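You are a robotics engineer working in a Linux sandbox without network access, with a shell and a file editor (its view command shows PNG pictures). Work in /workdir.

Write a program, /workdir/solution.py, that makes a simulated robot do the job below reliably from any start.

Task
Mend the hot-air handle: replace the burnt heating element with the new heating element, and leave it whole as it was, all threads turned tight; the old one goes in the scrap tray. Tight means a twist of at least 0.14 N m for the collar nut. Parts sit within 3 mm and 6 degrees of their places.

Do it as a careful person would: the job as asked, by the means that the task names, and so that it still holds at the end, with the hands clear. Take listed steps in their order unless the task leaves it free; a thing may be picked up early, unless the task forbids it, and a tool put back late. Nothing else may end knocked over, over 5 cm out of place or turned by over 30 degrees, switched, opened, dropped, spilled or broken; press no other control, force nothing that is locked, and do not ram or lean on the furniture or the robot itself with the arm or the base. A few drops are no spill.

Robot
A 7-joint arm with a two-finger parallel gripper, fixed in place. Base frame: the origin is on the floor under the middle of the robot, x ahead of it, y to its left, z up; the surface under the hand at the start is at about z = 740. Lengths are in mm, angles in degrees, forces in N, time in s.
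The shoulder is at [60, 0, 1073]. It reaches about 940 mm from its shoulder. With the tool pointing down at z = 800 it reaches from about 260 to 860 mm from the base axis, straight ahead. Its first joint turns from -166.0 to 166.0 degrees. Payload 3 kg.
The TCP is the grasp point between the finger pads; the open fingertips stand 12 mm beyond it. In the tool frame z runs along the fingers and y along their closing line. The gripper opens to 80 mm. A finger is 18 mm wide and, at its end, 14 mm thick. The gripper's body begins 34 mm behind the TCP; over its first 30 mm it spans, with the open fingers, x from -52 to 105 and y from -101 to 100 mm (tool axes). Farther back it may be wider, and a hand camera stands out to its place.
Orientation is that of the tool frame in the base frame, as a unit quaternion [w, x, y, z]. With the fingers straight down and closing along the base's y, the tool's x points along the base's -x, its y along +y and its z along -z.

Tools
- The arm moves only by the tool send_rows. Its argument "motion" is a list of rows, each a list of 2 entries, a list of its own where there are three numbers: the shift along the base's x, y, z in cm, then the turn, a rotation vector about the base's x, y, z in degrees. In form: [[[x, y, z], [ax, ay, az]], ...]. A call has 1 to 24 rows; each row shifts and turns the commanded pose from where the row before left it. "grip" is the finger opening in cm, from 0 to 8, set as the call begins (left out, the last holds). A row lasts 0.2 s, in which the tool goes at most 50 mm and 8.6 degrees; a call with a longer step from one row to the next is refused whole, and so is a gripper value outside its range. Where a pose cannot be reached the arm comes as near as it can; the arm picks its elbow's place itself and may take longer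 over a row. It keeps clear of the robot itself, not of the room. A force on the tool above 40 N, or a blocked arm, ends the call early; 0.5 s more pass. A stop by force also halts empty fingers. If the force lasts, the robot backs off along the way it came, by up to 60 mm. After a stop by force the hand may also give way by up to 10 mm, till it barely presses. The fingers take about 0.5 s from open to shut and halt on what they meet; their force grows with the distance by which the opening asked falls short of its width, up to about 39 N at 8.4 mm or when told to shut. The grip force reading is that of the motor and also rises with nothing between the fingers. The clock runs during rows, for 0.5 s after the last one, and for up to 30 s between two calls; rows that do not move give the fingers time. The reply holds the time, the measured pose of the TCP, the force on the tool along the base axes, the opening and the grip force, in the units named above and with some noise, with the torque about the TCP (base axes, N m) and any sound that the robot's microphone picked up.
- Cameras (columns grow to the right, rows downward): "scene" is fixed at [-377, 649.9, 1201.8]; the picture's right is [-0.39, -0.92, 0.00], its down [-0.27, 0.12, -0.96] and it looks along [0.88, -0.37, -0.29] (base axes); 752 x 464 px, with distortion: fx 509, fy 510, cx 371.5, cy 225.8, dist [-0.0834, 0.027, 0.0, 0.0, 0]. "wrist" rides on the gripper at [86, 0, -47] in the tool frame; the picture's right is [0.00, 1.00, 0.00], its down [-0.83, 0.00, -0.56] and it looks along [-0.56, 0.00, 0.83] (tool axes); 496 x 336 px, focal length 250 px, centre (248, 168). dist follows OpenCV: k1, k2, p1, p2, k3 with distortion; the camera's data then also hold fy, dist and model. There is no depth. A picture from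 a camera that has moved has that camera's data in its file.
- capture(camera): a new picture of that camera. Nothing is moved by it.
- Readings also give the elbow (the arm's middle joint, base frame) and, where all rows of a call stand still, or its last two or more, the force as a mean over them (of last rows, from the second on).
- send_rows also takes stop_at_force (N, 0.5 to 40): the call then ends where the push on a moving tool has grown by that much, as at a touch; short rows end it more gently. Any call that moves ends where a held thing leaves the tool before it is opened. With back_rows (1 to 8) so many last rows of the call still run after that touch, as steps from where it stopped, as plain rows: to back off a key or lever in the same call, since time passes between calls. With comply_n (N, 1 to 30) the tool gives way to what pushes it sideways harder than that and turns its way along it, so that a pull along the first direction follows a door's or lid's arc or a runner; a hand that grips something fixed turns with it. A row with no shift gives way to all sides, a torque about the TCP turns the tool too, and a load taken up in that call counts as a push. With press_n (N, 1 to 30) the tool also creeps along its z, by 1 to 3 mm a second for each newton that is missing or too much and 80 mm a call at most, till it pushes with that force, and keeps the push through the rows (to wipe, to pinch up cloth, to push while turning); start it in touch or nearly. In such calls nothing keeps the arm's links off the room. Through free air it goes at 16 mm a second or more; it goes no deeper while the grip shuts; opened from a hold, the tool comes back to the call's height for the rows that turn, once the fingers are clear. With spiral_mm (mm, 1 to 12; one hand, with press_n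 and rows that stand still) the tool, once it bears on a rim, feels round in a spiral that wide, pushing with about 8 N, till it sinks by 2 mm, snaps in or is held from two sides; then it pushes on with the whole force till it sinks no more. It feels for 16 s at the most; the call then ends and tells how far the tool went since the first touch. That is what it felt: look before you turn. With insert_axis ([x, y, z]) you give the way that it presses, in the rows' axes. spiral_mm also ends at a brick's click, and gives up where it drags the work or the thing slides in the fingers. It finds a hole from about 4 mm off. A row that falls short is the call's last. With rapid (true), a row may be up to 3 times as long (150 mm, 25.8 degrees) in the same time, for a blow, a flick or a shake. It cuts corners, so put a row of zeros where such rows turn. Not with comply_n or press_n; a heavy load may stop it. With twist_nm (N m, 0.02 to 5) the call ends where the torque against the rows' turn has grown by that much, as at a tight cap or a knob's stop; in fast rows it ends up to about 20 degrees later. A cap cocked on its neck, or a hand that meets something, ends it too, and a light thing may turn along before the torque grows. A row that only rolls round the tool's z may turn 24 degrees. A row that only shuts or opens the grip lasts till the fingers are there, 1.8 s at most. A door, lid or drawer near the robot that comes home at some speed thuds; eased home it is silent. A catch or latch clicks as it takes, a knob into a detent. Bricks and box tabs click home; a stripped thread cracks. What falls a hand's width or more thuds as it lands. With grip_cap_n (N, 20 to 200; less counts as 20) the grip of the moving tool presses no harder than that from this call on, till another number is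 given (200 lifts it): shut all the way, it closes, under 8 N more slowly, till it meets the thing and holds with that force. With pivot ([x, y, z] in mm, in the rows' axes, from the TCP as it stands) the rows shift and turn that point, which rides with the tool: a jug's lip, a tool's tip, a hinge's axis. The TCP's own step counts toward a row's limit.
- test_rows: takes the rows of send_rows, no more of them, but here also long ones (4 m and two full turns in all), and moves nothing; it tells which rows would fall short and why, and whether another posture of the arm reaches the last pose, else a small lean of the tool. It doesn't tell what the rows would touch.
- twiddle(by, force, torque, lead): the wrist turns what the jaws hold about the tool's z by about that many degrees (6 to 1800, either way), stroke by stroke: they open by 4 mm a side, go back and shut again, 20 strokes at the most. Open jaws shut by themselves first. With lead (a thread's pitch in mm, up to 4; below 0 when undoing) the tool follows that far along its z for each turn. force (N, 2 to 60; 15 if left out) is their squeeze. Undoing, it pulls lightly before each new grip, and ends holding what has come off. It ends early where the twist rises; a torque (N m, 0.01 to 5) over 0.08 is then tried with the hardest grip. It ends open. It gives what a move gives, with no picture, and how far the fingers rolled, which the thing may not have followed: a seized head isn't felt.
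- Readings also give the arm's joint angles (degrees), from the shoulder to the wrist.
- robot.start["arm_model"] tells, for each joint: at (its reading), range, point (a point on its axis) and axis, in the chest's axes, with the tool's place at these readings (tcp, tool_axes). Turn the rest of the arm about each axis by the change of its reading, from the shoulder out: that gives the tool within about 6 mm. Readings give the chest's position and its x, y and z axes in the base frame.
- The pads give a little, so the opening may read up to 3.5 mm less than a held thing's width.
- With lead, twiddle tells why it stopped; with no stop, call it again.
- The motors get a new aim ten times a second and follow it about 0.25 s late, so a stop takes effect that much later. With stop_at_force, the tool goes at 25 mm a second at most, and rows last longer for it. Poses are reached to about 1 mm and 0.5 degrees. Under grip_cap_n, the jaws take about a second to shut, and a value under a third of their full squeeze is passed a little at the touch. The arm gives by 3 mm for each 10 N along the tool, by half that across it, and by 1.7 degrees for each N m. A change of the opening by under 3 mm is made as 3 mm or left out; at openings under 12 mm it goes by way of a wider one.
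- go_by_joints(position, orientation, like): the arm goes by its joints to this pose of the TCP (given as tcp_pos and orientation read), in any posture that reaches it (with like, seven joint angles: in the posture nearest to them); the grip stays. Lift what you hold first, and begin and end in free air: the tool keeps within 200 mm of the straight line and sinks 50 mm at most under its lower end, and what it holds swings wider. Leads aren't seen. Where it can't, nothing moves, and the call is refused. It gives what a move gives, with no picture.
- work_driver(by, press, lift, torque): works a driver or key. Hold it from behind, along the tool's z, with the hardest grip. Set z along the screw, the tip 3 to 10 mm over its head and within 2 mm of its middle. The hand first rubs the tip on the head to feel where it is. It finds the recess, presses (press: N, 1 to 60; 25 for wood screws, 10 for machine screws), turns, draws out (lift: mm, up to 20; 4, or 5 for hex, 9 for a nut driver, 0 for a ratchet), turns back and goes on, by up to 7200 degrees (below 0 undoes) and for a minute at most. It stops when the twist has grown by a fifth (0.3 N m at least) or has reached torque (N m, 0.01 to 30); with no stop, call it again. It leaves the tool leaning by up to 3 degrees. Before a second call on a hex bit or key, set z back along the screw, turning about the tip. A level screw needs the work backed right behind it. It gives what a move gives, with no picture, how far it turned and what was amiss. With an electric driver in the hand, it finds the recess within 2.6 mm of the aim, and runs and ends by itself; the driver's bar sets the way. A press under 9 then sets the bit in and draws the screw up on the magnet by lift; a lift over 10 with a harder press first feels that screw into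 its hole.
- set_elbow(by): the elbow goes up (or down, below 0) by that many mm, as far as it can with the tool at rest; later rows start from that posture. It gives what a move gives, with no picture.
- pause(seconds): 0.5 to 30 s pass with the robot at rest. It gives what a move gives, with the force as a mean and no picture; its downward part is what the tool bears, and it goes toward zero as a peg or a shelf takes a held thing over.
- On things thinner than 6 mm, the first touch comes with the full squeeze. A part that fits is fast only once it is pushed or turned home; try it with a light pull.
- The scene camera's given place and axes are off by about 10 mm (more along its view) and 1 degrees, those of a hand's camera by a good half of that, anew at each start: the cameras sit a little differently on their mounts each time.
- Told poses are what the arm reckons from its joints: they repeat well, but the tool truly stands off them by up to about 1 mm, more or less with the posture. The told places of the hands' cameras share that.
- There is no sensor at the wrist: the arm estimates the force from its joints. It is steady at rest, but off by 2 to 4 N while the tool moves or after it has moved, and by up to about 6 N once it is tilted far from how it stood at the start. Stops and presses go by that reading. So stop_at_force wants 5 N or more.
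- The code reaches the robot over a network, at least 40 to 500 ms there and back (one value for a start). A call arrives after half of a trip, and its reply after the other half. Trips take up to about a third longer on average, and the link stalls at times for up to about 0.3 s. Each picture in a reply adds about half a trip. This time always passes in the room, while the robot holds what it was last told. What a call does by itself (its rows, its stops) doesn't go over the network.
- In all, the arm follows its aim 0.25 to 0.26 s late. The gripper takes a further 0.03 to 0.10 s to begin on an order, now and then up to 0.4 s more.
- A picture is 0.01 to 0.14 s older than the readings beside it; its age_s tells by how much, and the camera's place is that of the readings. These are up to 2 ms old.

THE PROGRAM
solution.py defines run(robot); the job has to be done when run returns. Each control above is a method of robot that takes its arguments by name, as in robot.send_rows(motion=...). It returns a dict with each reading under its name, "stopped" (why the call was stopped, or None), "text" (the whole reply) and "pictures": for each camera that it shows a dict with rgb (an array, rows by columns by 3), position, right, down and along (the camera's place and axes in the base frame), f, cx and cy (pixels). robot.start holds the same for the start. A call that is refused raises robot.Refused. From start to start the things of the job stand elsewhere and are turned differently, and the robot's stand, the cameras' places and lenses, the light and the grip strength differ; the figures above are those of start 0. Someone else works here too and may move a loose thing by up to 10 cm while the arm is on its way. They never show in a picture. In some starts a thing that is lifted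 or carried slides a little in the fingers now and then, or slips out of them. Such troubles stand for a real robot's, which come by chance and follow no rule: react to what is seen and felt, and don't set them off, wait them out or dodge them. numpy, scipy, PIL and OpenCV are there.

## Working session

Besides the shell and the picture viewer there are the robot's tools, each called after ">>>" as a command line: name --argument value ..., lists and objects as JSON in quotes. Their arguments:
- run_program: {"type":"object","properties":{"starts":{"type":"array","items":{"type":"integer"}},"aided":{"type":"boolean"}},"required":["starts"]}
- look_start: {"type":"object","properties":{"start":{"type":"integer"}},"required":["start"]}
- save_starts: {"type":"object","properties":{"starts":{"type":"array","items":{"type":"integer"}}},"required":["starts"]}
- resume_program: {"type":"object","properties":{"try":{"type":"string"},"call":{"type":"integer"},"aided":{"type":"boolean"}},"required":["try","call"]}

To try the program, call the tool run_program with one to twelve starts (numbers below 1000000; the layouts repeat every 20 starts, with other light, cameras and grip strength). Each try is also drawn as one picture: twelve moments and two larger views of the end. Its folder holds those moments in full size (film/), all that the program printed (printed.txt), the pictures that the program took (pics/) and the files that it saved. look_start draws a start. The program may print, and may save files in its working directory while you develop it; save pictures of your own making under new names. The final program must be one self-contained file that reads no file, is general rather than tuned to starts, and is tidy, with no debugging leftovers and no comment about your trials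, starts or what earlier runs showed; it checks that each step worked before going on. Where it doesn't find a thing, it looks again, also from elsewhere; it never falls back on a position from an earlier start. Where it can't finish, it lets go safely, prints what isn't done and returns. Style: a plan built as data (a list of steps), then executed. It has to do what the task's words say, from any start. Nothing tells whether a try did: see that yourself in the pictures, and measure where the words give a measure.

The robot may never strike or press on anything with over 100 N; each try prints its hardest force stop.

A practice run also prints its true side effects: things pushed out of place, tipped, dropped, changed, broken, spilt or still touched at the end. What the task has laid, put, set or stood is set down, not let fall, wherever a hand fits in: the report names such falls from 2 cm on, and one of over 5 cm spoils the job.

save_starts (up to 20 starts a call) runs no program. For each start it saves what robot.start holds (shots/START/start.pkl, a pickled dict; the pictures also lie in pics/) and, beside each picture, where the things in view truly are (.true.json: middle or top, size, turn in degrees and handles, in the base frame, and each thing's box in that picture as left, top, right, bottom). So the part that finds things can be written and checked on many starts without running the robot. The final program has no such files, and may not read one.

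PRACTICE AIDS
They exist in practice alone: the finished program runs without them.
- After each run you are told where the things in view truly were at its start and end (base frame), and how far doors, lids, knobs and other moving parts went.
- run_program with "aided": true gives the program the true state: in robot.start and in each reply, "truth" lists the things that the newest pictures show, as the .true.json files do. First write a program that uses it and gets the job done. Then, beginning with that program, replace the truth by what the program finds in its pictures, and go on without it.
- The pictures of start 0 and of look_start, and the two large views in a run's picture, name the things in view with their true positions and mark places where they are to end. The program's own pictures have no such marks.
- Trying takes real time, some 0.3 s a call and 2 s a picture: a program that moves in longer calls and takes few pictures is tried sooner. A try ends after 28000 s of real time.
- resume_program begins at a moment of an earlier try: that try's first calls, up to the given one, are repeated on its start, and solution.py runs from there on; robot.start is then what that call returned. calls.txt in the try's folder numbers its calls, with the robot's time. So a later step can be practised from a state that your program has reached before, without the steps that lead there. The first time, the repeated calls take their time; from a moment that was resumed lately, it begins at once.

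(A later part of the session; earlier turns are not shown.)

```bash
cd /workdir && cat src/p1.py src/p2.py
```

```text
"""Replace the burnt heating element of a hot-air handle.

Lengths are in mm, angles in degrees, forces in N. A pose of the hand is
[x, y, z, yaw, tilt]: the wrist camera faces the heading `yaw`, and the fingers
lean from straight down toward that heading by `tilt`.
"""
import itertools
import warnings
from typing import NamedTuple

import cv2
import numpy as np
from scipy.ndimage import distance_transform_edt, map_coordinates
from scipy.optimize import least_squares, minimize
from scipy.spatial.transform import Rotation

UP = np.array([0.0, 0.0, 1.0])
TABLE = 740.0
TRAVEL_HEIGHT = 1070.0

# The handle, as heights above the floor and radii.
PLATE_TOP, PLATE_HALF = TABLE + 6.8, 47.7
SHOULDER = TABLE + 118.0
SOCKET_TOP = TABLE + 121.0
NUT_TOP, NUT_LENGTH, NUT_RADIUS, NUT_PITCH = TABLE + 125.0, 19.0, 18.8, 1.5
NOZZLE_TOP, NOZZLE_RADIUS, BORE_RADIUS = TABLE + 194.0, 5.0, 3.85

# The heating element: a ceramic body with two pins at its foot.
BODY_LENGTH, BODY_RADIUS, TOP_RADIUS = 48.0, 7.5, 5.8
PIN_LENGTH, PIN_OFFSET, PIN_RADIUS, HOLE_RADIUS = 7.0, 4.0, 1.05, 1.3


class Part(NamedTuple):
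    """A part that stands on the handle."""
    name: str
    seat: float  # the height of its foot there
    length: float
    radius: float  # the widest
    bore: float  # the radius of the hole in its top
    grip: float  # how far from the foot it is gripped upright
    width: float  # and how wide it is there
    shape: tuple  # convex pieces, each as rings (distance from the foot, radius)
    colours: tuple  # bounds on the logarithms of G, R/G and B/G, the handle's plate being 0


BARREL = Part("barrel", SHOULDER, 76, 19.5, BORE_RADIUS, 46, 22,
              (((0, 11.5), (50, 11), (61, 5.5)), ((61, NOZZLE_RADIUS), (76, NOZZLE_RADIUS))), ((-4, -0.45, -0.3), (0.2, 0.35, 0.3)))
SLEEVE = Part("sleeve", SHOULDER, 54, 9.5, 8, 37, 18,
              (((0, 9), (54, 9)),), ((-4, 0.08, -0.9), (0.3, 0.4, -0.35)))
OLD_ELEMENT = Part("old element", SOCKET_TOP - PIN_LENGTH, 55, 8, 0, 41, 15,
                   (((3.5, 7.5), (51.5, 7.5)),), ((-4, 0, -0.5), (-0.6, 0.4, 0.05)))
NEW_ELEMENT = OLD_ELEMENT._replace(name="new element", colours=((-0.6, -0.1, -0.25), (1, 0.2, 0.15)))
BARREL_RESTS = ((8, -9), (12, 8), (-4, 34), (20, 30))  # how the barrel may lie: the rise of its foot, the place of the nut

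TRAY_HALF, TRAY_TOP, TRAY_FLOOR = np.array([60.0, 42.5]), TABLE + 28.0, TABLE + 4.0
MAT_TOP, CARD_SLOPE, CARD_TOP = TABLE + 4.0, 60.0, TABLE + 270.0


class Trouble(Exception):
    """A step could not be done."""


# ---------------------------------------------------------------- geometry

def unit(vector):
    vector = np.asarray(vector, float)
    return vector / np.linalg.norm(vector, axis=-1, keepdims=True)


def rotation(vector):
    """The matrix of a rotation vector in degrees."""
    return cv2.Rodrigues(np.radians(np.asarray(vector, float)))[0]


def turn_between(start, goal):
    """The rotation vector in degrees that takes one frame to another."""
    return Rotation.from_matrix(goal @ start.T).as_rotvec(degrees=True)


def heading(yaw, rise=0.0):
    yaw, rise = np.radians(yaw), np.radians(rise)
    return np.array([np.cos(yaw) * np.cos(rise), np.sin(yaw) * np.cos(rise), np.sin(rise)])


def bearing(vector):
    return np.degrees(np.arctan2(vector[1], vector[0]))


def wrap(angle, period=360.0):
    return (angle + period / 2) % period - period / 2


def at_height(point, z):
    return np.array([point[0], point[1], z], float)


def make_pose(point, yaw, tilt=0.0):
    return np.array([*point, yaw, tilt], float)


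def moved(pose, shift=(0, 0, 0), yaw=0.0, tilt=0.0):
    return pose + make_pose(shift, yaw, tilt)


def tool_axes(pose):
    """The tool's x, y and z axes as columns."""
    y, z = heading(pose[3] + 90), heading(pose[3], pose[4] - 90)
    return np.column_stack([heading(pose[3] + 180, -pose[4]), y, z])


def steps_between(start, goal, step, turn_step):
    """Evenly spaced poses after `start`, up to and including `goal`."""
    way = goal - start
    count = max(np.linalg.norm(way[:3]) / step, np.linalg.norm(way[3:]) / turn_step, 1)
    return np.linspace(start, goal, int(np.ceil(count - 1e-6)) + 1)[1:]


def lattice(*ranges):
    return np.array(list(itertools.product(*ranges)), float)


def square_grid(centre, reach, step):
    line = np.arange(-reach, reach + step / 2, step)
    return lattice(line, line, [0]) + centre


# Balls on the forearm: along it from the wrist, along the wrist's axis, radius.
FOREARM = np.array([(0, -8, 52), (0, 35, 58), (0, 80, 58), (-55, 95, 38), (-100, 88, 38), (-140, 78, 38),
                    (-180, 50, 52), (-220, 0, 62), (-280, 0, 65), (-340, 0, 80)], float)
MOST_SWIVEL = 42.0


class Kinematics:
    """The arm's joints, from the model given at the start."""

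    def __init__(self, start):
        model = start["arm_model"]
        chest, origin = np.array(start["chest axes"]).T, np.array(start["chest position"])
        self.zero = np.array(model["at"])
        self.low, self.high = np.array(model["range"]).T
        self.low[3] = max(self.low[3], 28)  # the elbow is stretched out at about this angle
        self.points = np.array(model["point"]) @ chest.T + origin
        self.axes = unit(np.array(model["axis"]) @ chest.T)
        self.tcp = chest @ model["tcp"] + origin
        self.tool = Rotation.from_matrix(chest @ np.array(model["tool_axes"]).T).as_matrix()
        self.shoulder = self.points[1]

    def forward(self, joints):
        """The TCP, the tool's axes, and a point and the axis of every joint."""
        turn, shift, points, axes = np.eye(3), np.zeros(3), [], []
        for point, axis, angle in zip(self.points, self.axes, joints - self.zero):
            points.append(turn @ point + shift)
            axes.append(turn @ axis)
            turn = turn @ rotation(axis * angle)
            shift = points[-1] - turn @ point
        return turn @ self.tcp + shift, turn @ self.tool, np.array(points), np.array(axes)

    def solve(self, pose, joints, rounds=8):
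        """The joints nearest to the given ones that reach the pose, or None."""
        goal = tool_axes(pose)
        for _ in range(rounds):
            tcp, tool, points, axes = self.forward(joints)
            error = np.r_[(pose[:3] - tcp) / 300, cv2.Rodrigues(goal @ tool.T)[0].ravel()]
            if np.linalg.norm(error) < 0.003:
                return joints
            jacobian = np.vstack([np.cross(axes, tcp - points).T / 300, axes.T])
            change = np.degrees(jacobian.T @ np.linalg.solve(jacobian @ jacobian.T + 1e-4 * np.eye(6), error))
            joints = np.clip(joints + change * min(1, 15 / np.abs(change).max()), self.low, self.high)
        return None

    def upright_posture(self, pose):
        """Elbow-up joints for a pose with the fingers straight down, or None."""
        facing = bearing(pose[:3] - self.shoulder)
        middle = (self.low[6] + self.high[6]) / 2
        roll = middle + wrap(facing - pose[3] - middle)
        return self.solve(pose, np.array([facing, 0, 0, 110, 0, 80, roll]), 40)

    def margin(self, joints):
        """How far the posture is from a joint's end, from a straight wrist, or from an elbow swung out."""
        points = self.forward(joints)[2]
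        reach = unit(points[5] - self.shoulder)
        elbow, up = (unit(np.cross(reach, v)) for v in (points[3] - self.shoulder, UP))
        swivel = np.degrees(np.arccos(np.clip(elbow @ up, -1, 1)))
        return min(np.minimum(joints - self.low, self.high - joints).min(), abs(joints[5]) - 8, MOST_SWIVEL - swivel)

    def links(self, joints):
        """Balls [x, y, z, radius] that cover the forearm and the wrist."""
        tcp, tool, points, axes = self.forward(joints)
        forearm = points[5] + FOREARM[:, :1] * axes[4] + FOREARM[:, 1:2] * axes[5]
        housing = tcp - np.outer([165, 205, 240], tool[:, 2])
        return np.column_stack([np.vstack([forearm, housing]), np.r_[FOREARM[:, 2], 48, 48, 48]])


# ---------------------------------------------------------------- pictures

FINGER_ROW = 228  # the wrist camera sees the fingers from this row on
LIGHTER, DARKER, BLUER, GOLDEN = (0.33,) * 3, (-0.33,) * 3, (0, 0, 1), (0.7, 0, -0.7)


class Outline(NamedTuple):
    """A piece of a thing's outline."""
    points: np.ndarray
    tangents: np.ndarray
    outward: np.ndarray
    gain: tuple  # the weights of R, G and B in which the inside exceeds the outside; None for any change


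class View:
    """A picture with its camera; `mount` corrects the camera's told place."""

    def __init__(self, picture, mount=np.zeros(6)):
        self.rgb = picture["rgb"].astype(np.float32)
        self.told_place = np.array(picture["position"], float)
        self.told_axes = Rotation.from_matrix(np.column_stack([picture[k] for k in ("right", "down", "along")])).as_matrix()
        self.focal = np.array([picture["f"], picture.get("fy", picture["f"])])
        self.centre = np.array([picture["cx"], picture["cy"]]) - 0.5
        self.distortion = picture.get("dist", (0, 0))
        self.remount(mount)

    def remount(self, mount):
        self.place = self.told_place + self.told_axes @ mount[:3]
        self.axes = self.told_axes @ rotation(mount[3:])

    def pixels(self, points):
        local = (points - self.place) @ self.axes
        flat = local[..., :2] / np.maximum(local[..., 2:], 1e-3)
        square = np.minimum((flat ** 2).sum(-1, keepdims=True), 4)
        return flat * (1 + self.distortion[0] * square + self.distortion[1] * square ** 2) * self.focal + self.centre

    def sample(self, pixels, image=None):
        """Colours at sub-pixel places; NaN outside the picture."""
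        image = self.rgb if image is None else image
        count = pixels.size // 2
        sheet = np.resize(pixels.astype(np.float32), (-(-count // 1024), 1024, 2))
        found = cv2.remap(image, sheet, None, cv2.INTER_LINEAR, borderValue=(np.nan,) * 4)
        return found.reshape(-1, 3)[:count].reshape(pixels.shape[:-1] + (3,))

    def colours(self, points, image=None):
        return self.sample(self.pixels(points), image)

    def ground(self, height):
        """The point of a level plane that each pixel shows."""
        flat = (np.stack(np.indices(self.rgb.shape[:2])[::-1], -1) - self.centre) / self.focal
        rays = np.dstack([flat, np.ones(flat.shape[:2])]) @ self.axes.T
        return self.place + rays * (height - self.place[2]) / np.minimum(rays[..., 2:], -0.05)

    def silhouette(self, pieces):
        """A mask of the convex hulls of several sets of points."""
        mask = np.zeros(self.rgb.shape[:2], np.uint8)
        for points in pieces:
            points = points[(points - self.place) @ self.axes[:, 2] > 10]
            if len(points):
                corners = np.int32(8 * self.pixels(points).clip(-2e3, 2e3))
                cv2.fillConvexPoly(mask, cv2.convexHull(corners), 1, shift=3)
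        return mask

    def facing(self, centre, axis):
        """Two directions across an axis: toward the camera, and sideways."""
        toward = self.place - centre
        toward = unit(toward - axis * (toward @ axis))
        return toward, np.cross(axis, toward)

    def flanks(self, centre, axis, span, radius, gain, count=10):
        """Both sides of a cylinder's silhouette."""
        toward, side = self.facing(centre, axis)
        sine = min(radius / ((self.place - centre) @ toward), 0.9)
        outward = np.repeat([sign * side * np.sqrt(1 - sine ** 2) + sine * toward for sign in (1, -1)], count, 0)
        spine = np.tile(centre + np.outer(np.linspace(*span, count), axis), (2, 1))
        return Outline(spine + radius * outward, np.tile(axis, (2 * count, 1)), outward, gain)

    def rim(self, centre, axis, radius, span, gain, outward=None, count=12):
        """An arc of a circle; its angle 0 is the point nearest to the camera."""
        toward, side = self.facing(centre, axis)
        angles = np.radians(np.linspace(*span, count))[:, None]
        radial = np.cos(angles) * toward + np.sin(angles) * side
        outward = radial if outward is None else np.tile(outward, (count, 1))
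        return Outline(centre + radius * radial, np.cross(axis, radial), outward, gain)

    def edges(self, outline, reach):
        """The strongest edge across each outline point: pixel, normal and weight."""
        here = self.pixels(outline.points)
        along = unit(self.pixels(outline.points + 0.3 * outline.tangents) - here)
        normal = along[:, ::-1] * [1, -1]
        normal[((self.pixels(outline.points + 0.3 * outline.outward) - here) * normal).sum(1) < 0] *= -1
        offsets = np.arange(-reach - 1, reach + 1.01, 0.25)
        across = here[:, None] + offsets[:, None] * normal[:, None]
        profile = np.mean([self.sample(across + k * along[:, None]) for k in (-1, 0, 1)], 0)
        drop, offsets = profile[:, :-6] - profile[:, 6:], offsets[3:-3]
        strength = np.linalg.norm(drop, axis=2) / 1.7 if outline.gain is None else drop @ outline.gain
        inside = np.isfinite(strength).all(1)
        strength = np.nan_to_num(strength)
        peak, best = strength.max(1), offsets[strength.argmax(1)]
        mass = np.maximum(strength - 0.6 * peak[:, None], 0) * (np.abs(offsets - best[:, None]) < 1.6)
        offset = mass @ offsets / np.maximum(mass.sum(1), 1e-6)
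        weight = inside * (np.abs(best) < reach) * np.clip(peak / 15 - 0.3, 0, 1)
        return here + normal * offset[:, None], normal, weight


def fit_outlines(views, model, guess, spread, reaches=(6, 4, 2)):
    """Fit parameters so that model(view, parameters) lies on the views' edges.

    Returns the parameters and the share of the outline that found its edge.
    """
    guess = values = np.array(guess, float)
    for reach in reaches:
        seen = [[view.edges(outline, reach) for outline in model(view, values)] for view in views]

        def misses(trial):
            return np.concatenate([weight * ((view.pixels(outline.points) - pixel) * normal).sum(1)
                                   for view, edges in zip(views, seen)
                                   for outline, (pixel, normal, weight) in zip(model(view, trial), edges)])

        scale = reach / 6
        values = guess + spread * least_squares(
            lambda change: np.r_[misses(guess + spread * change), scale * change],
            (values - guess) / spread, loss="cauchy", f_scale=scale, max_nfev=15).x
    weights = np.concatenate([weight for edges in seen for _, _, weight in edges])
    return values, np.mean(np.abs(misses(values)) < 0.8 * weights)


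def spot_handle(view, places):
    """The place that looks most like a black grip on a pale plate, or None."""
    toward = unit((view.place - places) * [1, 1, 0])[:, None]
    side, image = np.cross(UP, toward), cv2.GaussianBlur(view.rgb, (0, 0), 0.8)

    def colours(local):
        return view.colours(places[:, None] + toward * local[:, :1] + side * local[:, 1:2] + UP * local[:, 2:], image) + 4

    def front_arc(radius, height, span):
        return np.array([radius * heading(angle) + UP * height for angle in range(-span, span + 1, 20)])

    grip = colours(lattice([12], [-9, 0, 9], range(44, 116, 10)))
    beside = colours(lattice([0], [-29, 29], range(55, 116, 15)))
    plate = colours(np.vstack([front_arc(37, 6, 100), front_arc(27, 18, 40)]))
    white = np.log(np.median(plate, 1))
    table = np.log(colours(front_arc(78, 0, 100))) - white[:, None]
    dark = np.percentile(grip.max(2), 85, axis=1)
    evidence = np.nan_to_num([np.log(np.percentile(plate.min(2), 15, axis=1) / dark) / 0.7,
                              np.log(np.percentile(beside.max(2), 30, axis=1) / dark) / 0.4,
                              np.percentile(np.ptp(table, axis=2), 30, axis=1) / 0.4,
                              (0.6 - np.ptp(white, axis=1)) / 0.25], nan=-1)
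    score = np.minimum(evidence, 1).min(0) + 0.1 * np.minimum(evidence, 2).mean(0)
    return places[score.argmax()] if score.max() > 0.85 else None


def calibrate(views, place):
    """Fit the camera's mount, the handle's place and its plate's yaw together."""
    ring = np.arange(0, 360, 5)
    corners = sum(np.nansum(view.colours(at_height(place, PLATE_TOP) + 57 * np.array([heading(a) for a in ring]))[:, 2]
                            * np.exp(4j * np.radians(ring))) for view in views)
    yaw = np.degrees(np.angle(corners)) / 4 + 45

    def model(view, values):
        view.remount(values[:6])
        axis = values[6:8]
        outlines = [view.rim(at_height(axis, NOZZLE_TOP), UP, BORE_RADIUS, (0, 330), DARKER),
                    view.flanks(at_height(axis, NUT_TOP), UP, (-16, -6), NUT_RADIUS, DARKER, 4)]
        for side in (0, 90, 180, 270):
            if (view.told_place - place) @ heading(yaw + side) < PLATE_HALF + 8:
                outward, along = heading(values[8] + side), heading(values[8] + side + 90)
                points = at_height(axis, PLATE_TOP) + PLATE_HALF * outward + np.outer(np.linspace(-42, 42, 16), along)
                outlines.append(Outline(points, np.tile(along, (16, 1)), np.tile(outward, (16, 1)), BLUER))
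        return outlines

    values, share = fit_outlines(views, model, [0] * 6 + [*place[:2], yaw],
                                 np.array([5, 5, 10, 0.6, 0.6, 0.6, 8, 8, 8]), (12, 8, 5, 3, 2))
    return values[:6], at_height(values[6:8], TABLE), values[8], share


def turned_piece(foot, yaw, rise, rings):
    """Points on rings (from the foot, radius) round an axis."""
    angles = np.radians(np.arange(0, 360, 22.5))[:, None]
    circle = np.cos(angles) * heading(yaw + 90) + np.sin(angles) * heading(yaw, rise + 90)
    return np.vstack([foot + along * heading(yaw, rise) + radius * circle for along, radius in rings])


def post_piece(place, radius, top):
    return turned_piece(at_height(place, TABLE), 0, 90, ((0, radius), (top - TABLE, radius)))


def resting_part(part, floor, values):
    """The middle and the pieces of a part at [x, y, yaw of the foot, rise of the foot, place of the nut]."""
    x, y, yaw, rise, nut = values
    nut = np.clip(nut, -12, 50)
    shape = part.shape + (((nut, NUT_RADIUS), (nut + NUT_LENGTH, NUT_RADIUS)),) * (part is BARREL)
    pieces = [turned_piece(part.length / 2 * heading(yaw, rise), yaw + 180, -rise, rings) for rings in shape]
    middle = np.array([x, y, floor - np.vstack(pieces)[:, 2].min()])
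    return middle, [middle + piece for piece in pieces]


def fit_silhouette(views, masks, part, spot, guesses, steps):
    """Lay a part that rests near a spot over masks (1: part, 0: other, NaN: hidden).

    Returns the overlap, the part's middle, and the values for resting_part.
    """
    floor, window = spot[2], turned_piece(spot, 0, 90, ((0, part.length), (part.length + 10, 35)))
    shown = [np.uint8(np.isfinite(mask)) for mask in masks]
    marked = [np.uint8(mask > 0) & view.silhouette([window]) for view, mask in zip(views, masks)]
    free = np.flatnonzero(steps)

    def overlap(values):
        pieces = resting_part(part, floor, values)[1]
        covers = [view.silhouette(pieces) & seen for view, seen in zip(views, shown)]
        both, either = (np.array([cv2.countNonZero(join(cover, mask)) for cover, mask in zip(covers, marked)])
                        for join in (np.bitwise_and, np.bitwise_or))
        weights = np.minimum(either / 400, 1)
        return weights @ (both / np.maximum(either, 1)) / max(weights.sum(), 1.5)

    guess, moves = np.array(max(guesses, key=overlap), float), np.diag(steps)[free]
    found = minimize(lambda x: -overlap(guess + x @ moves), np.zeros(len(free)), method="Nelder-Mead",
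                     options={"initial_simplex": np.eye(len(free) + 1)[:, 1:], "xatol": 0.05, "fatol": 0.002, "maxfev": 250})
    values = guess + found.x @ moves
    return -found.fun, resting_part(part, floor, values)[0], values


def fit_bore(view, top, radius, least=0.5):
    """The middle of the dark hole in a standing part's top, if it is near there."""
    def model(view, xy):
        return [view.rim(at_height(xy, top[2]), UP, radius, (0, 340), DARKER, count=18)]

    fits = [fit_outlines([view], model, guess[:2], np.array([5.0, 5.0]), (6, 3, 2)) for guess in square_grid(top, 5, 5)]
    xy, share = max(fits, key=lambda fit: fit[1] - np.linalg.norm(fit[0] - top[:2]) / 100)
    print("bore", xy - top[:2], round(share, 2))  # dbg
    return at_height(xy, top[2]) if share > least else None


def fit_socket(views, top, yaw=None):
    """The middle of the socket's top, the heading through its holes, and the share of the outline found.

    The values are x, y, the heading, how far blur swells the light top, and a height for each view.
    """
    def middle(view, values):
        return at_height(values, values[4 + views.index(view)])

    def holes(view, values, yaw):
        return np.array([middle(view, values) + side * PIN_OFFSET * heading(yaw) for side in (1, -1)])

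    def rim(view, values):
        return [view.rim(middle(view, values), UP, BODY_RADIUS + values[3], (0, 345), LIGHTER, count=24)]

    def rim_and_holes(view, values):
        return rim(view, values) + [view.rim(hole, UP, HOLE_RADIUS - values[3], (0, 315), DARKER, count=8)
                                    for hole in holes(view, values, values[2])]

    ones = np.ones(len(views))
    values, _ = fit_outlines(views, rim, np.r_[top[:2], 0, 0, top[2] * ones], np.r_[3, 3, 1, 0.3, ones], (8, 4, 2))
    values[2] = yaw if yaw is not None else min(
        range(0, 180, 3), key=lambda yaw: sum(view.colours(holes(view, values, yaw)).sum() for view in views))
    values, share = fit_outlines(views, rim_and_holes, values, np.r_[1, 1, 4, 0.2, ones], (2, 1.5))
    return at_height(values, values[4:].mean()), values[2], share


def body_outlines(view, centre, axis):
    """The silhouette of the new element's body; the axis points to the pins."""
    top = centre - axis * BODY_LENGTH / 2
    return [view.flanks(centre, axis, (-20, 22), BODY_RADIUS, BLUER, 14),
            view.rim(centre + axis * BODY_LENGTH / 2, axis, BODY_RADIUS, (-60, 60), BLUER, axis, 8),
            view.rim(top, axis, TOP_RADIUS, (120, 240) if (top - view.place) @ axis > 0 else (-60, 60), BLUER, -axis, 8)]


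def foot_outlines(view, centre, axis):
    """The part of it that stands out of the fingers, against any background."""
    return [view.flanks(centre, axis, (18.5, 23), BODY_RADIUS, None, 5),
            view.rim(centre + axis * BODY_LENGTH / 2, axis, BODY_RADIUS, (-60, 60), None, axis, 8)]


def pin_outlines(view, centre, axis, across):
    return [view.flanks(centre + axis * BODY_LENGTH / 2 + side * PIN_OFFSET * across, axis, (2, 5), PIN_RADIUS, GOLDEN, 6)
            for side in (1, -1)]


def pin_evidence(view, centre, axis, across):
    """How much more golden than their sides the two pins' places are."""
    side = view.facing(centre, axis)[1]
    local = lattice([-PIN_OFFSET, PIN_OFFSET], BODY_LENGTH / 2 + np.arange(3, 6.6, 0.5), [-2.2, 0, 2.2])
    gold = np.nan_to_num(view.colours(centre + local @ [across, axis, side]) @ GOLDEN).reshape(2, -1, 3)
    return np.sqrt(np.maximum(gold[..., 1] - np.maximum(gold[..., 0], gold[..., 2]), 0)).mean()


def lying_frame(values):
    """Middle, axis and pin-to-pin direction from [x, y, z, yaw, rise, roll]."""
    axis = heading(*values[3:5])
    return values[:3], axis, rotation(axis * values[5]) @ heading(values[3] + 90)


def fit_body(views, values, spread, reaches, body=body_outlines):
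    """Fit all but the roll."""
    found, share = fit_outlines(views, lambda view, x: body(view, x[:3], heading(*x[3:])), values[:5],
                                np.array(spread, float), reaches)
    return np.r_[found, values[5]], share


def fit_element(views, values, spread, body=body_outlines):
    """Fit body and pins together, from near by."""
    def model(view, x):
        centre, axis, across = lying_frame(x)
        return body(view, centre, axis) + pin_outlines(view, centre, axis, across)
    return fit_outlines(views, model, values, np.array(spread, float), (2, 1.5, 1.5))


def fit_lying_element(views, centre, yaw):
    """[x, y, z, yaw, rise, roll] of an element that lies roughly there, or None."""
    guesses = []
    for flip, along in itertools.product((0, 180), (0, 7, -7)):
        values = [*centre + along * heading(yaw), yaw + flip, 0, 0]
        values, share = fit_body(views, values, [6, 6, 1.5, 6, 1], (12, 7, 4, 2))
        singles = [fit_body([view], values, [1, 1, 0.01, 1, 0.01], (3, 2))[0] for view in views]
        for roll in range(-90, 90, 5):
            evidence = np.mean([pin_evidence(view, *lying_frame(np.r_[single[:5], roll])) for view, single in zip(views, singles)])
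            guesses.append((evidence, share, [*values[:5], roll]))
    evidence, share, values = max(guesses, key=lambda guess: guess[0] + 3 * guess[1])
    print("lying", np.array(values), round(evidence, 2), round(share, 2), round(max(g[0] for g in guesses if abs(wrap(g[2][3] - values[3])) > 90), 2))  # dbg
    return np.array(values) if share > (0.5 if evidence > 1 else 0.88) else None


def fit_held_element(views, values):
    """Fit where the element has shifted and rolled to between the fingers."""
    values, _ = fit_body(views, values, [2, 2, 0.01, 0.3, 0.01], (5, 3, 2), foot_outlines)
    values[5] = max(values[5] + np.arange(-16, 17, 2),
                    key=lambda roll: sum(pin_evidence(view, *lying_frame(np.r_[values[:5], roll])) for view in views))
    return fit_element(views, values, [1, 1, 0.01, 0.3, 0.01, 8], foot_outlines)
```

```bash
cd /workdir && cat src/p3.py src/p4.py
```

```text
# ---------------------------------------------------------------- the bench

def prism(outside, top):
    """A distance function for a shape with the given footprint, up to a height."""
    def distance(points):
        across, above = outside(points[:, :2]), points[:, 2] - top
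        return np.hypot(np.maximum(across, 0), np.maximum(above, 0)) + np.minimum(np.maximum(across, above), 0)
    return distance


def disc(centre, radius):
    return lambda xy: np.linalg.norm(xy - centre[:2], axis=-1) - radius


def rectangle(centre, yaw, half):
    axes = np.array([heading(yaw)[:2], heading(yaw + 90)[:2]]).T

    def outside(xy):
        beyond = np.abs((xy - centre[:2]) @ axes) - half
        return np.linalg.norm(np.maximum(beyond, 0), axis=-1) + np.minimum(beyond.max(-1), 0)
    return outside


def opened(mask, size):
    return cv2.morphologyEx(mask.astype(np.uint8), cv2.MORPH_OPEN, np.ones((size, size))) > 0


class Lying(NamedTuple):
    """A part on its side."""
    part: Part
    centre: np.ndarray
    yaw: float  # the heading of its foot
    rise: float = 0.0
    rest: float = BODY_RADIUS  # how high its middle is over its lowest point
    nut: float = 0.0  # how far from the barrel's foot the nut begins

    @property
    def by_nozzle(self):
        """Whether the nut leaves only the barrel's nozzle free to be gripped."""
        return self.part is BARREL and self.nut > 24

    @property
    def holds(self):
        """How far from the middle toward the foot it may be gripped; the last is the nearest to the top."""
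        if self.part is BARREL:
            return (-32 if self.by_nozzle else min(7 - self.nut, -11),)
        return 0, 8, -8, 15, -15, 20, -20

    @property
    def width(self):
        return 2 * NOZZLE_RADIUS if self.by_nozzle else self.part.width

    def point(self, hold):
        return self.centre + hold * heading(self.yaw, self.rise)

    def laid(self, place, yaw):
        return self._replace(centre=place + UP * self.rest, yaw=yaw)


class Bench:
    """A map of the table round the handle, and what the hand must keep clear of."""

    CELL, FIRST, SHAPE = 2.0, np.array([-260.0, -300.0]), (280, 330)

    def __init__(self, handle, yaw, views):
        self.handle, self.yaw, self.first_views = handle, yaw, views
        self.axes = np.array([heading(yaw), heading(yaw + 90)])
        self.local = np.stack(np.indices(self.SHAPE), -1) * self.CELL + self.FIRST
        self.cells = handle + self.local @ self.axes
        self.plate = rectangle(handle, yaw, PLATE_HALF + 0.5)
        self.obstacles = {"plate": prism(self.plate, PLATE_TOP), "stand": prism(disc(handle, 28), TABLE + 42),
                          "grip": prism(disc(handle, 21), SOCKET_TOP + 6)}
        self.white = np.nanmedian([self.plate_colour(view) for view in views], 0)
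        self.posts, self.lying, self.surfaces = {}, {}, []
        self.tray = self.wood = None
        self.stand("stack", handle, 12, NOZZLE_TOP)
        self.update(views)

    def stand(self, name, place, radius, top):
        """Note something upright."""
        self.take(name)
        self.posts[name] = (place, radius, top)
        self.obstacles[name] = prism(disc(place, radius), top)

    def lay(self, lying):
        """Note a part on its side."""
        part = lying.part
        self.take(part.name)
        self.lying[part.name] = lying
        outside = rectangle(lying.centre, lying.yaw, np.array([part.length / 2 + 4, part.radius + 1]))
        self.obstacles[part.name] = prism(outside, lying.centre[2] + max(lying.rest, part.radius) + 2)

    def take(self, name):
        for notes in (self.posts, self.lying, self.obstacles):
            notes.pop(name, None)

    def clearance(self, points, ignore=()):
        return np.min([distance(points) for name, distance in self.obstacles.items() if name not in ignore], 0)

    def floor(self, place):
        """The height of what a thing at this place rests on."""
        tops = {"plate": PLATE_TOP, "tray floor": TRAY_FLOOR, "mat": MAT_TOP}
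        below = at_height(place, TABLE)[None]
        return max([TABLE] + [top for name, top in tops.items() if name in self.obstacles and self.obstacles[name](below) < 0])

    def plate_colour(self, view):
        return np.nanmedian(view.colours(view.rim(at_height(self.handle, PLATE_TOP), UP, 38, (-100, 100), None).points), 0)

    def balanced(self, view, blur=0.6):
        return cv2.GaussianBlur(view.rgb, (0, 0), blur) / np.float32(self.white)

    def unhidden(self, view, image):
        """An image with NaN where the fingers, the handle or standing parts hide the bench."""
        hidden = view.silhouette([post_piece(place, radius + 2, top + 2)
                                  for place, radius, top in [(self.handle, 26, SOCKET_TOP + 6), *self.posts.values()]])
        hidden[FINGER_ROW:] = 1
        return np.where(hidden[..., None], np.float32(np.nan), image)

    def top_view(self, view, height, image=None):
        """The picture, or an image made from it, laid on a level plane."""
        image = self.balanced(view) if image is None else image
        return view.colours(self.cells + UP * (height - TABLE), self.unhidden(view, image))

    def blobs(self, mask):
        """The rectangle round each patch of a mask: centre, yaw of its long side, length, width, fill."""
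        count, labels = cv2.connectedComponents(mask.astype(np.uint8))
        for label in range(1, count):
            points = self.cells[labels == label][:, :2]
            centre, size, angle = cv2.minAreaRect(points.astype(np.float32))
            length, width = max(size) + self.CELL / 2, min(size) + self.CELL / 2
            yield (at_height(centre, TABLE), angle + 90 * (size[1] > size[0]), length, width,
                   len(points) * self.CELL ** 2 / (length * width))

    def update(self, views):
        """Map the card, the tray, the mat, the lying element and all else from these views."""
        xy = self.cells[..., :2]
        mosaic = np.nanmedian([self.top_view(view, TABLE + 6) for view in views], 0)
        red, green, blue = np.moveaxis(mosaic, -1, 0)
        pale = (mosaic.min(-1) > 0.74 * mosaic.max(-1)) & (green > 0.4)
        self.wood = np.nanmedian(mosaic[np.abs(self.plate(xy) - 25) < 15], 0)
        wood = np.abs(tint(mosaic / self.wood)).max(-1)
        cloth = (red < 0.8 * green) & (red > 0.4 * green) & (blue < green) & (blue > 0.6 * green)
        fixed = self.map_card(pale) | (self.plate(xy) < 2) | self.map_tray(views, mosaic)
        known = fixed | (wood < 0.2) | cloth | self.map_mat((red > 2 * green) & (blue > 0.5 * green))
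        for place, radius, _ in self.posts.values():
            known |= disc(place, radius + 20)(xy) < 0
        self.map_element(pale & ~fixed, known)
        for part, centre, yaw, *_ in self.lying.values():
            known |= rectangle(centre, yaw, np.array([part.length / 2, part.radius]))(xy) < 0.8 * part.radius
        self.obstacles["clutter"] = prism(self.distance_to(opened(~known, 5)), TABLE + 30)
        self.obstacles["beyond"] = prism(lambda xy: (xy - self.cells[0, 0, :2]) @ self.axes[1, :2], TABLE + 90)
        self.surfaces = [self.distance_to(opened(~surface, 2)) for surface in (wood < 0.1, cloth)]

    def free_spots(self, radius):
        """Places with this much bare, level table round them."""
        spots = self.cells[5::10, 5::10].reshape(-1, 3)
        bare = np.max([surface(spots[:, :2]) for surface in self.surfaces], 0)
        inside = np.abs(self.local[5::10, 5::10].reshape(-1, 2) - self.local.mean((0, 1))) < np.multiply(self.SHAPE, self.CELL / 2) - radius
        return spots[inside.all(1) & (bare > radius) & (self.clearance(spots + UP) > radius)]

    def distance_to(self, mask):
        field = (distance_transform_edt(~mask) - 0.5) * self.CELL

        def outside(xy):
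            cells = ((xy - self.handle[:2]) @ self.axes[:, :2].T - self.FIRST) / self.CELL
            return map_coordinates(field, cells.T, order=1, mode="nearest")
        return outside

    def map_card(self, pale):
        """The instruction card leans back from a foot line behind the handle."""
        lines = lattice(range(90, 285, 2), np.linspace(-0.16, 0.16, 33))
        across = np.arange(-200.0, 140.0, 6)
        ahead = lines[:, :1] + lines[:, 1:] * across

        def share(offset):
            cells = (np.stack(np.broadcast_arrays(ahead + offset, across), -1) - self.FIRST) / self.CELL
            return map_coordinates(pale.astype(float), np.moveaxis(cells, -1, 0), order=1).mean(1)

        step = share(3) + share(9) - share(-3) - share(-9)
        if step.max() < 0.7:
            raise Trouble("the instruction card was not seen")
        distance, slant = lines[step.argmax()]
        back = unit(self.axes[0] - slant * self.axes[1])
        foot = self.handle + self.axes[0] * distance
        normal = heading(bearing(back) + 180, 90 - CARD_SLOPE)
        self.obstacles["card"] = lambda points: np.maximum((points - foot) @ normal - 3, points[:, 2] - CARD_TOP)
        return (self.cells - foot) @ back > -5

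    def map_tray(self, views, mosaic):
        """The tray's rim is where all views see yellow at its height."""
        layers = np.array([self.top_view(view, TRAY_TOP) for view in views])
        yellow = is_yellow(layers).sum(0) > 0.7 * np.isfinite(layers[..., 0]).sum(0)
        self.tray = None
        for centre, yaw, length, width, fill in self.blobs(opened(yellow, 2)):
            if np.abs([length, width] - 2 * TRAY_HALF).max() < 14 and fill > 0.5:
                self.tray = (centre, yaw)
                outside = rectangle(centre, yaw, TRAY_HALF)
                self.obstacles["tray"] = prism(lambda xy: np.abs(outside(xy) + 2) - 3, TRAY_TOP + 1)
                self.obstacles["tray floor"] = prism(outside, TRAY_FLOOR)
                return outside(self.cells[..., :2]) < np.where(is_yellow(mosaic), 30, 8)
        return np.zeros(self.SHAPE, bool)

    def map_mat(self, red):
        """The small red mat has a cup at its middle."""
        self.take("mat")
        self.take("cup")
        for centre, yaw, length, width, fill in self.blobs(opened(red, 3)):
            if 52 < width <= length < 76 and fill > 0.6:
                outside = rectangle(centre, yaw, 32.0)
                self.obstacles["mat"] = prism(outside, MAT_TOP)
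                self.obstacles["cup"] = prism(disc(centre, 13), TABLE + 25)
                return outside(self.cells[..., :2]) < 3
        return np.zeros(self.SHAPE, bool)

    def map_element(self, pale, background):
        """The new element is the pale bar that has nothing but known things round it."""
        window = (np.stack(np.indices((51, 51)), -1) - 25) * self.CELL @ self.axes[:, :2]

        def match(yaw):
            outside = rectangle(np.zeros(2), yaw, np.array([BODY_LENGTH / 2, BODY_RADIUS]))(window)
            inner, outer = (cv2.filter2D(np.float32(layer), -1, zone / zone.sum(), borderType=cv2.BORDER_CONSTANT)
                            for layer, zone in ((pale, outside < -0.5), (background & ~pale, np.abs(outside - 8) < 4)))
            return (inner * outer).max(), np.unravel_index((inner * outer).argmax(), self.SHAPE), yaw

        score, cell, yaw = max(map(match, np.arange(0, 180, 7.5)))
        if score > 0.4:
            self.lay(Lying(NEW_ELEMENT, at_height(self.cells[cell], self.floor(self.cells[cell]) + BODY_RADIUS), yaw))

    def coloured(self, view, part):
        """A mask of where the picture has the part's colours."""
        red, green, blue = np.moveaxis(np.log(self.balanced(view, 1.0) + 0.01), -1, 0)
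        return cv2.inRange(np.dstack([green, red - green, blue - green]), *part.colours) > 0

    def changes(self, view, first_view, part):
        """An image that is 1 where the part's colours show and did not show at first; NaN where that is unknown."""
        ground = view.ground(TABLE + 4)
        before = first_view.colours(ground, self.balanced(first_view, 1.0))
        now = self.balanced(view, 1.0)
        change = np.log((now + 0.02) / (before + 0.02))
        change -= np.nanmedian(change, (0, 1))
        changed = (np.ptp(change, axis=2) > 0.09) | (change.max(2) < -0.9) | (change.min(2) > 0.2)
        bare = (np.abs(tint(now / self.wood)).max(2) < 0.07) & (now[..., 1] > 0.75 * self.wood[1])
        mask = opened(changed & ~bare & self.coloured(view, part), 3)
        unknown = np.isnan(before[..., 0]) | (first_view.pixels(ground)[..., 1] > FINGER_ROW)
        return np.dstack([np.where(unknown, np.nan, mask).astype(np.float32)] * 3)

    def find_part(self, part, views, least):
        """Note a lost part that stands or lies on the bench, or has come to stand on top of the handle."""
        images = [self.changes(view, first_view, part) for view, first_view in zip(views, self.first_views)]
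        masks = [self.unhidden(view, image)[..., 0] for view, image in zip(views, images)]
        layers = np.array([self.top_view(view, TABLE + part.radius, image)[..., 0] for view, image in zip(views, images)])
        density = cv2.GaussianBlur(np.nansum(layers, 0) / np.maximum(np.isfinite(layers).sum(0), 2), (0, 0), 5)

        def standing(spot):
            guesses = [[x, y, 0, -90, 0] for x, y, _ in square_grid(spot, 12, 12)]
            return spot[2], *fit_silhouette(views, masks, part, spot, guesses, [6, 6, 0, 0, 0])

        def lying(spot, rise, nut):
            thickest = (part.length / 2 - nut - NUT_LENGTH / 2) * (part is BARREL)
            guesses = [[*(spot - 0.8 * thickest * heading(yaw))[:2], yaw, rise, nut] for yaw in range(0, 360, 20)]
            return spot[2], *fit_silhouette(views, masks, part, spot, guesses, [8, 8, 12, 6, 8 * (part is BARREL)])

        fits = [standing(at_height(self.handle, self.posts["stack"][2]))]
        for _ in range(4):
            place = self.cells[np.unravel_index(density.argmax(), self.SHAPE)]
            density[np.linalg.norm(self.cells - place, axis=2) < 50] = 0
            spot = at_height(place, self.floor(place))
            fits += [standing(spot)] + [lying(spot, *way) for way in (BARREL_RESTS if part is BARREL else [(0, 0)])]
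        floor, overlap, middle, (_, _, yaw, rise, nut) = max(fits, key=lambda fit: fit[1])
        print("found", part.name, middle, np.array([yaw, rise, nut]), "%.2f" % overlap, np.sort([int(100 * f[1]) for f in fits])[-2::-1][:3])  # dbg
        if overlap > least and part.bore and rise == -90:
            self.stand(part.name, middle, part.radius, floor + part.length)
        elif overlap > least:
            self.lay(Lying(part, middle, yaw, rise, middle[2] - floor, nut))

    def tray_is_there(self, view):
        """Whether a picture from over the tray shows it where it was mapped."""
        layer, outside = self.top_view(view, TRAY_TOP), rectangle(*self.tray, TRAY_HALF)(self.cells[..., :2])
        yellow, seen = is_yellow(layer), np.isfinite(layer[..., 0])
        inner, outer = (yellow[seen & zone].mean() for zone in (outside < 0, np.abs(outside - 20) < 10))
        print("tray", round(inner, 2), round(outer, 2))  # dbg
        return inner > 0.6 and outer < 0.1

    def tray_holds(self, view, part):
        """Whether a picture from over the tray shows the part in it."""
        layer = self.top_view(view, TRAY_FLOOR + part.radius, np.dstack([np.float32(self.coloured(view, part))] * 3))[..., 0]
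        area = np.nansum(layer[rectangle(*self.tray, TRAY_HALF)(self.cells[..., :2]) < -3]) * self.CELL ** 2
        print("in tray", round(area))  # dbg
        return area > 0.3 * part.length * part.width


def tint(colours):
    """The logarithms of R/G and B/G."""
    return np.log(colours[..., ::2] / colours[..., 1:2])


def is_yellow(colours):
    red, green, blue = np.moveaxis(colours, -1, 0)
    return (blue < 0.42 * green) & (red > green) & (red < 1.8 * green)


# ---------------------------------------------------------------- the arm

CAMERA_PLACE, CAMERA_AXIS = np.array([86.0, 0.0, -47.0]), unit([-0.56, 0.0, 0.83])
JOINT_MARGIN = 7.0


def balls(points, radius):
    return np.column_stack([points, np.broadcast_to(radius, len(points))])


def hand_balls(opening):
    """Balls [x, y, z, radius] in the tool frame that cover the hand."""
    finger = np.vstack([balls(lattice([-9, -3, 3, 9], [0, 7, 14], [12, 5, -2, -10]), 1.0),
                        balls(lattice([-10, 0, 10], [0, 10, 20], [-20]), 3.0),
                        balls(lattice([-10, 0, 10], [0, 14, 27], [-32]), 3.0)]) + [0, opening / 2, 0, 0]
    along = np.linspace(-100, 100, 17)
    body = np.vstack([lattice([-24, 0, 24], along, [-34]), lattice([-32, 32], along, [-55, -78, -100]),
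                      lattice([0], [-101, 101], [-55, -78, -100]), lattice([-52, -40], [-17, 0, 17], [-45, -66, -87]),
                      lattice([70, 88, 105], [-13, 13], [-36, -54, -72]), lattice([50, 70], [-10, 10], [-70, -110])])
    flange = [[0, 0, -120, 56], [45, 45, -122, 28], [0, 65, -122, 28], [0, -90, -110, 22], [38, 0, -88, 12]]
    return np.vstack([finger, finger * [1, -1, 1, 1], balls(body, 5.0), flange])


class Arm:
    """Moves the hand along ways that are checked against the joints and the bench."""

    def __init__(self, robot):
        self.robot, self.kinematics = robot, Kinematics(robot.start)
        self.reading, self.sounds = robot.start, []
        self.bench, self.mount = None, np.zeros(6)
        self.pose = np.zeros(5)
        self.opening, self.held, self.load = 80.0, None, np.zeros((0, 4))
        self.take_over()

    # ---- readings

    def read(self, name):
        return np.array(self.reading[name], float)

    @property
    def tcp(self):
        return self.read("tcp_pos")

    @property
    def axes(self):
        return Rotation.from_quat(np.roll(self.read("orientation"), -1)).as_matrix()

    @property
    def width(self):
        return self.reading["gripper_width"]

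    @property
    def lift(self):
        """The upward force on the hand."""
        return self.reading["ft_force"][2]

    @property
    def cover(self):
        return np.vstack([hand_balls(self.opening), self.load])

    def take_over(self):
        """Aim at where the hand is."""
        self.aim, self.aim_axes = self.tcp, self.axes
        yaw = self.pose[3] + wrap(bearing(self.axes[:, 1]) - 90 - self.pose[3])
        self.pose = make_pose(self.tcp, yaw, np.degrees(np.arctan2(self.axes[:, 2] @ heading(yaw), -self.axes[2, 2])))

    def look(self, camera="wrist"):
        self.heed(self.robot.pause(seconds=0.5))
        picture = self.robot.capture(camera=camera)["pictures"][camera]
        return View(picture, self.mount) if camera == "wrist" else View(picture)

    # ---- plain moves

    def send(self, rows, **options):
        """Run rows of [shift, turn]; returns False if they were stopped."""
        motion = [[[float(x) / 10 for x in row[:3]], [float(x) for x in row[3:]]] for row in rows]
        return self.heed(self.robot.send_rows(motion=motion, **options))

    def heed(self, reading):
        """Take in the reply to a move; returns False if the move was stopped."""
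        self.reading = reading
        self.sounds += str(reading.get("heard") or "").replace(",", " ").split()
        if reading["stopped"]:
            self.take_over()
        if self.held and (self.width < self.opening - 4 or reading["grasp_force"] < 3):
            part = self.held
            self.open(self.opening + 20)
            raise Trouble(f"the {part.name} has slipped out of the fingers")
        return not reading["stopped"]

    def row_to(self, point, axes):
        row = np.round(np.r_[point - self.aim, turn_between(self.aim_axes, axes)], 1)
        self.aim, self.aim_axes = self.aim + row[:3], rotation(row[3:]) @ self.aim_axes
        return row

    def slide(self, goal, step=35.0, turn_step=7.0, **options):
        """Go straight to a pose; returns False if the hand was stopped on the way."""
        poses = list(steps_between(self.pose, goal, step, turn_step)) + [goal]
        for first in range(0, len(poses), 24):
            rows = [self.row_to(pose[:3], tool_axes(pose)) for pose in poses[first:first + 24]]
            self.pose = poses[first + len(rows) - 1].copy()
            if not self.send(rows, **options):
                return False
        return True

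    def go(self, goal, step=35.0, **options):
        """Go straight to a pose where nothing should be in the way."""
        if (not self.slide(goal, step, **options) or np.linalg.norm(self.tcp - goal[:3]) > 8
                or np.linalg.norm(turn_between(self.axes, tool_axes(goal))) > 3):
            self.take_over()
            raise Trouble(f"the hand did not get where it was sent ({self.reading['stopped']})")

    def rise(self, height, step=15.0):
        self.go(moved(self.pose, UP * height), step)

    def trim(self):
        """Take out most of what is left between the pose asked for and the pose read."""
        shift, turn = self.pose[:3] - self.tcp, turn_between(self.axes, tool_axes(self.pose))
        if 0.5 < np.linalg.norm(shift) < 8 and np.linalg.norm(turn) < 3:
            self.send([self.row_to(self.aim + 0.8 * shift, rotation(turn) @ self.aim_axes), np.zeros(6)])

    def open(self, opening):
        self.opening, self.held, self.load = opening, None, np.zeros((0, 4))
        self.send([np.zeros(6)], grip=opening / 10)

    def close(self, force):
        for _ in range(3):  # a stop by force halts the fingers
            if self.send([np.zeros(6)], grip=0, grip_cap_n=force):
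                break
        self.opening = self.width
        return self.width

    # ---- planned moves

    def room(self, pose, cover, ignore=(), joints=None):
        """The least gap between the bench and the given balls on the hand."""
        placed = balls(pose[:3] + cover[:, :3] @ tool_axes(pose).T, cover[:, 3])
        if joints is not None:
            placed = np.vstack([placed, self.kinematics.links(joints)])
        gaps = placed[:, 2] - TABLE
        if self.bench is not None:
            gaps = np.minimum(gaps, self.bench.clearance(placed[:, :3], ignore))
        return (gaps - placed[:, 3]).min()

    def track(self, joints, way, cover=None, ignore=(), spare=10.0):
        """The joints at the end of a way, or None where it is blocked or out of reach."""
        for start, goal in zip(way, way[1:]):
            straight_up = goal[2] > start[2] and np.allclose(np.delete(goal - start, 2), 0)
            for pose in steps_between(start, goal, 20, 7):
                joints = self.kinematics.solve(pose, joints)
                if joints is None or self.kinematics.margin(joints) < JOINT_MARGIN:
                    return None
                needed = min(spare, 0.2 * np.linalg.norm(pose - way[0]), 0.2 * np.linalg.norm(pose - way[-1]))
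                if cover is not None and not straight_up and self.room(pose, cover, ignore, joints) < needed:
                    return None
        return joints

    def find_way(self, start, joints, goal, cover):
        """The lowest way between two poses and the joints at its end, or None."""
        goal = make_pose(goal[:3], start[3] + wrap(goal[3] - start[3]), goal[4])
        low = min(start[2], goal[2])
        for height in sorted({min(low + lift, TRAVEL_HEIGHT) for lift in (0, 40, 90, 150, 220, 330)}):
            way = [start] + [moved(end, UP * (height - end[2])) for end in (start, goal) if end[2] < height] + [goal]
            end_joints = self.track(joints, way, cover)
            if end_joints is not None:
                return way, end_joints
        return None

    def overhead(self, pose):
        """Poses with the fingers down, above everything and near the given one."""
        offset = (pose[:3] - self.kinematics.shoulder) * [1, 1, 0]
        point = self.kinematics.shoulder + unit(offset) * np.clip(np.linalg.norm(offset), 440, 680)
        return [make_pose(at_height(point, TRAVEL_HEIGHT), pose[3] + twist) for twist in (0, 50, -50)]

    def entry(self, goal, cover):
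        """An overhead pose with its joints from which the goal is reached, and the joints there; or None."""
        for top in self.overhead(goal):
            joints = self.kinematics.upright_posture(top)
            if joints is None or self.kinematics.margin(joints) < JOINT_MARGIN:
                continue
            found = self.track(joints, [top, goal]) is not None and self.find_way(top, joints, goal, cover)
            if found:
                return top, joints, found[1]
        return None

    def reaches(self, way, cover, ignore=()):
        """The joints at the end of a way that is entered from overhead, or None."""
        entry = self.entry(way[0], cover)
        return None if entry is None else self.track(entry[2], way, cover, ignore, 0)

    def travel(self, goal):
        """Go to a pose in free air; by way of a fresh posture overhead if the direct way ends in a poor one."""
        cover = self.cover
        entry = self.entry(goal, cover)
        if self.follow(goal, cover, entry and entry[2]):
            return
        if entry is None:
            raise Trouble("a place is out of the arm's reach")
        self.withdraw()
        self.change_posture(*entry[:2])
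        if not self.follow(goal, cover):
            raise Trouble("no free way was found")

    def withdraw(self):
        """Bring the hand up above everything."""
        while self.pose[2] < TRAVEL_HEIGHT - 5 and not any(self.follow(top, self.cover) for top in self.overhead(self.pose)):
            inward = (self.overhead(self.pose)[0] - self.pose)[:3] * [1, 1, 0]
            self.go(moved(self.pose, 30 * UP + inward / 8, tilt=np.clip(-self.pose[4], -4, 4)))

    def follow(self, goal, cover, liked=None):
        found = self.find_way(self.pose, self.read("joint angles"), goal, cover)
        if found is None or liked is not None and np.abs(found[1] - liked).max() > 35:
            return False
        for pose in found[0][1:]:
            self.go(pose)
        return True

    def change_posture(self, pose, joints, halvings=2):
        quaternion = np.roll(Rotation.from_matrix(tool_axes(pose)).as_quat(), 1)
        try:
            reading = self.robot.go_by_joints(position=pose[:3].tolist(), orientation=quaternion.tolist(), like=joints.tolist())
        except self.robot.Refused as refusal:
            if not halvings:
                raise Trouble(f"the arm could not change its posture ({refusal})") from None
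            middle = (self.read("joint angles") + joints) / 2
            tcp, tool, _, _ = self.kinematics.forward(middle)
            self.change_posture(self.overhead(make_pose(tcp, bearing(tool[:, 1]) - 90))[0], middle, halvings - 1)
            return self.change_posture(pose, joints, halvings - 1)
        self.pose, self.aim, self.aim_axes = pose.copy(), pose[:3].copy(), tool_axes(pose)
        if not self.heed(reading):
            raise Trouble(f"the arm was stopped ({reading['stopped']})")

    def near(self, pose):
        """The same pose, with its yaw counted from the hand's."""
        return make_pose(pose[:3], self.pose[3] + wrap(pose[3] - self.pose[3]), pose[4])
```

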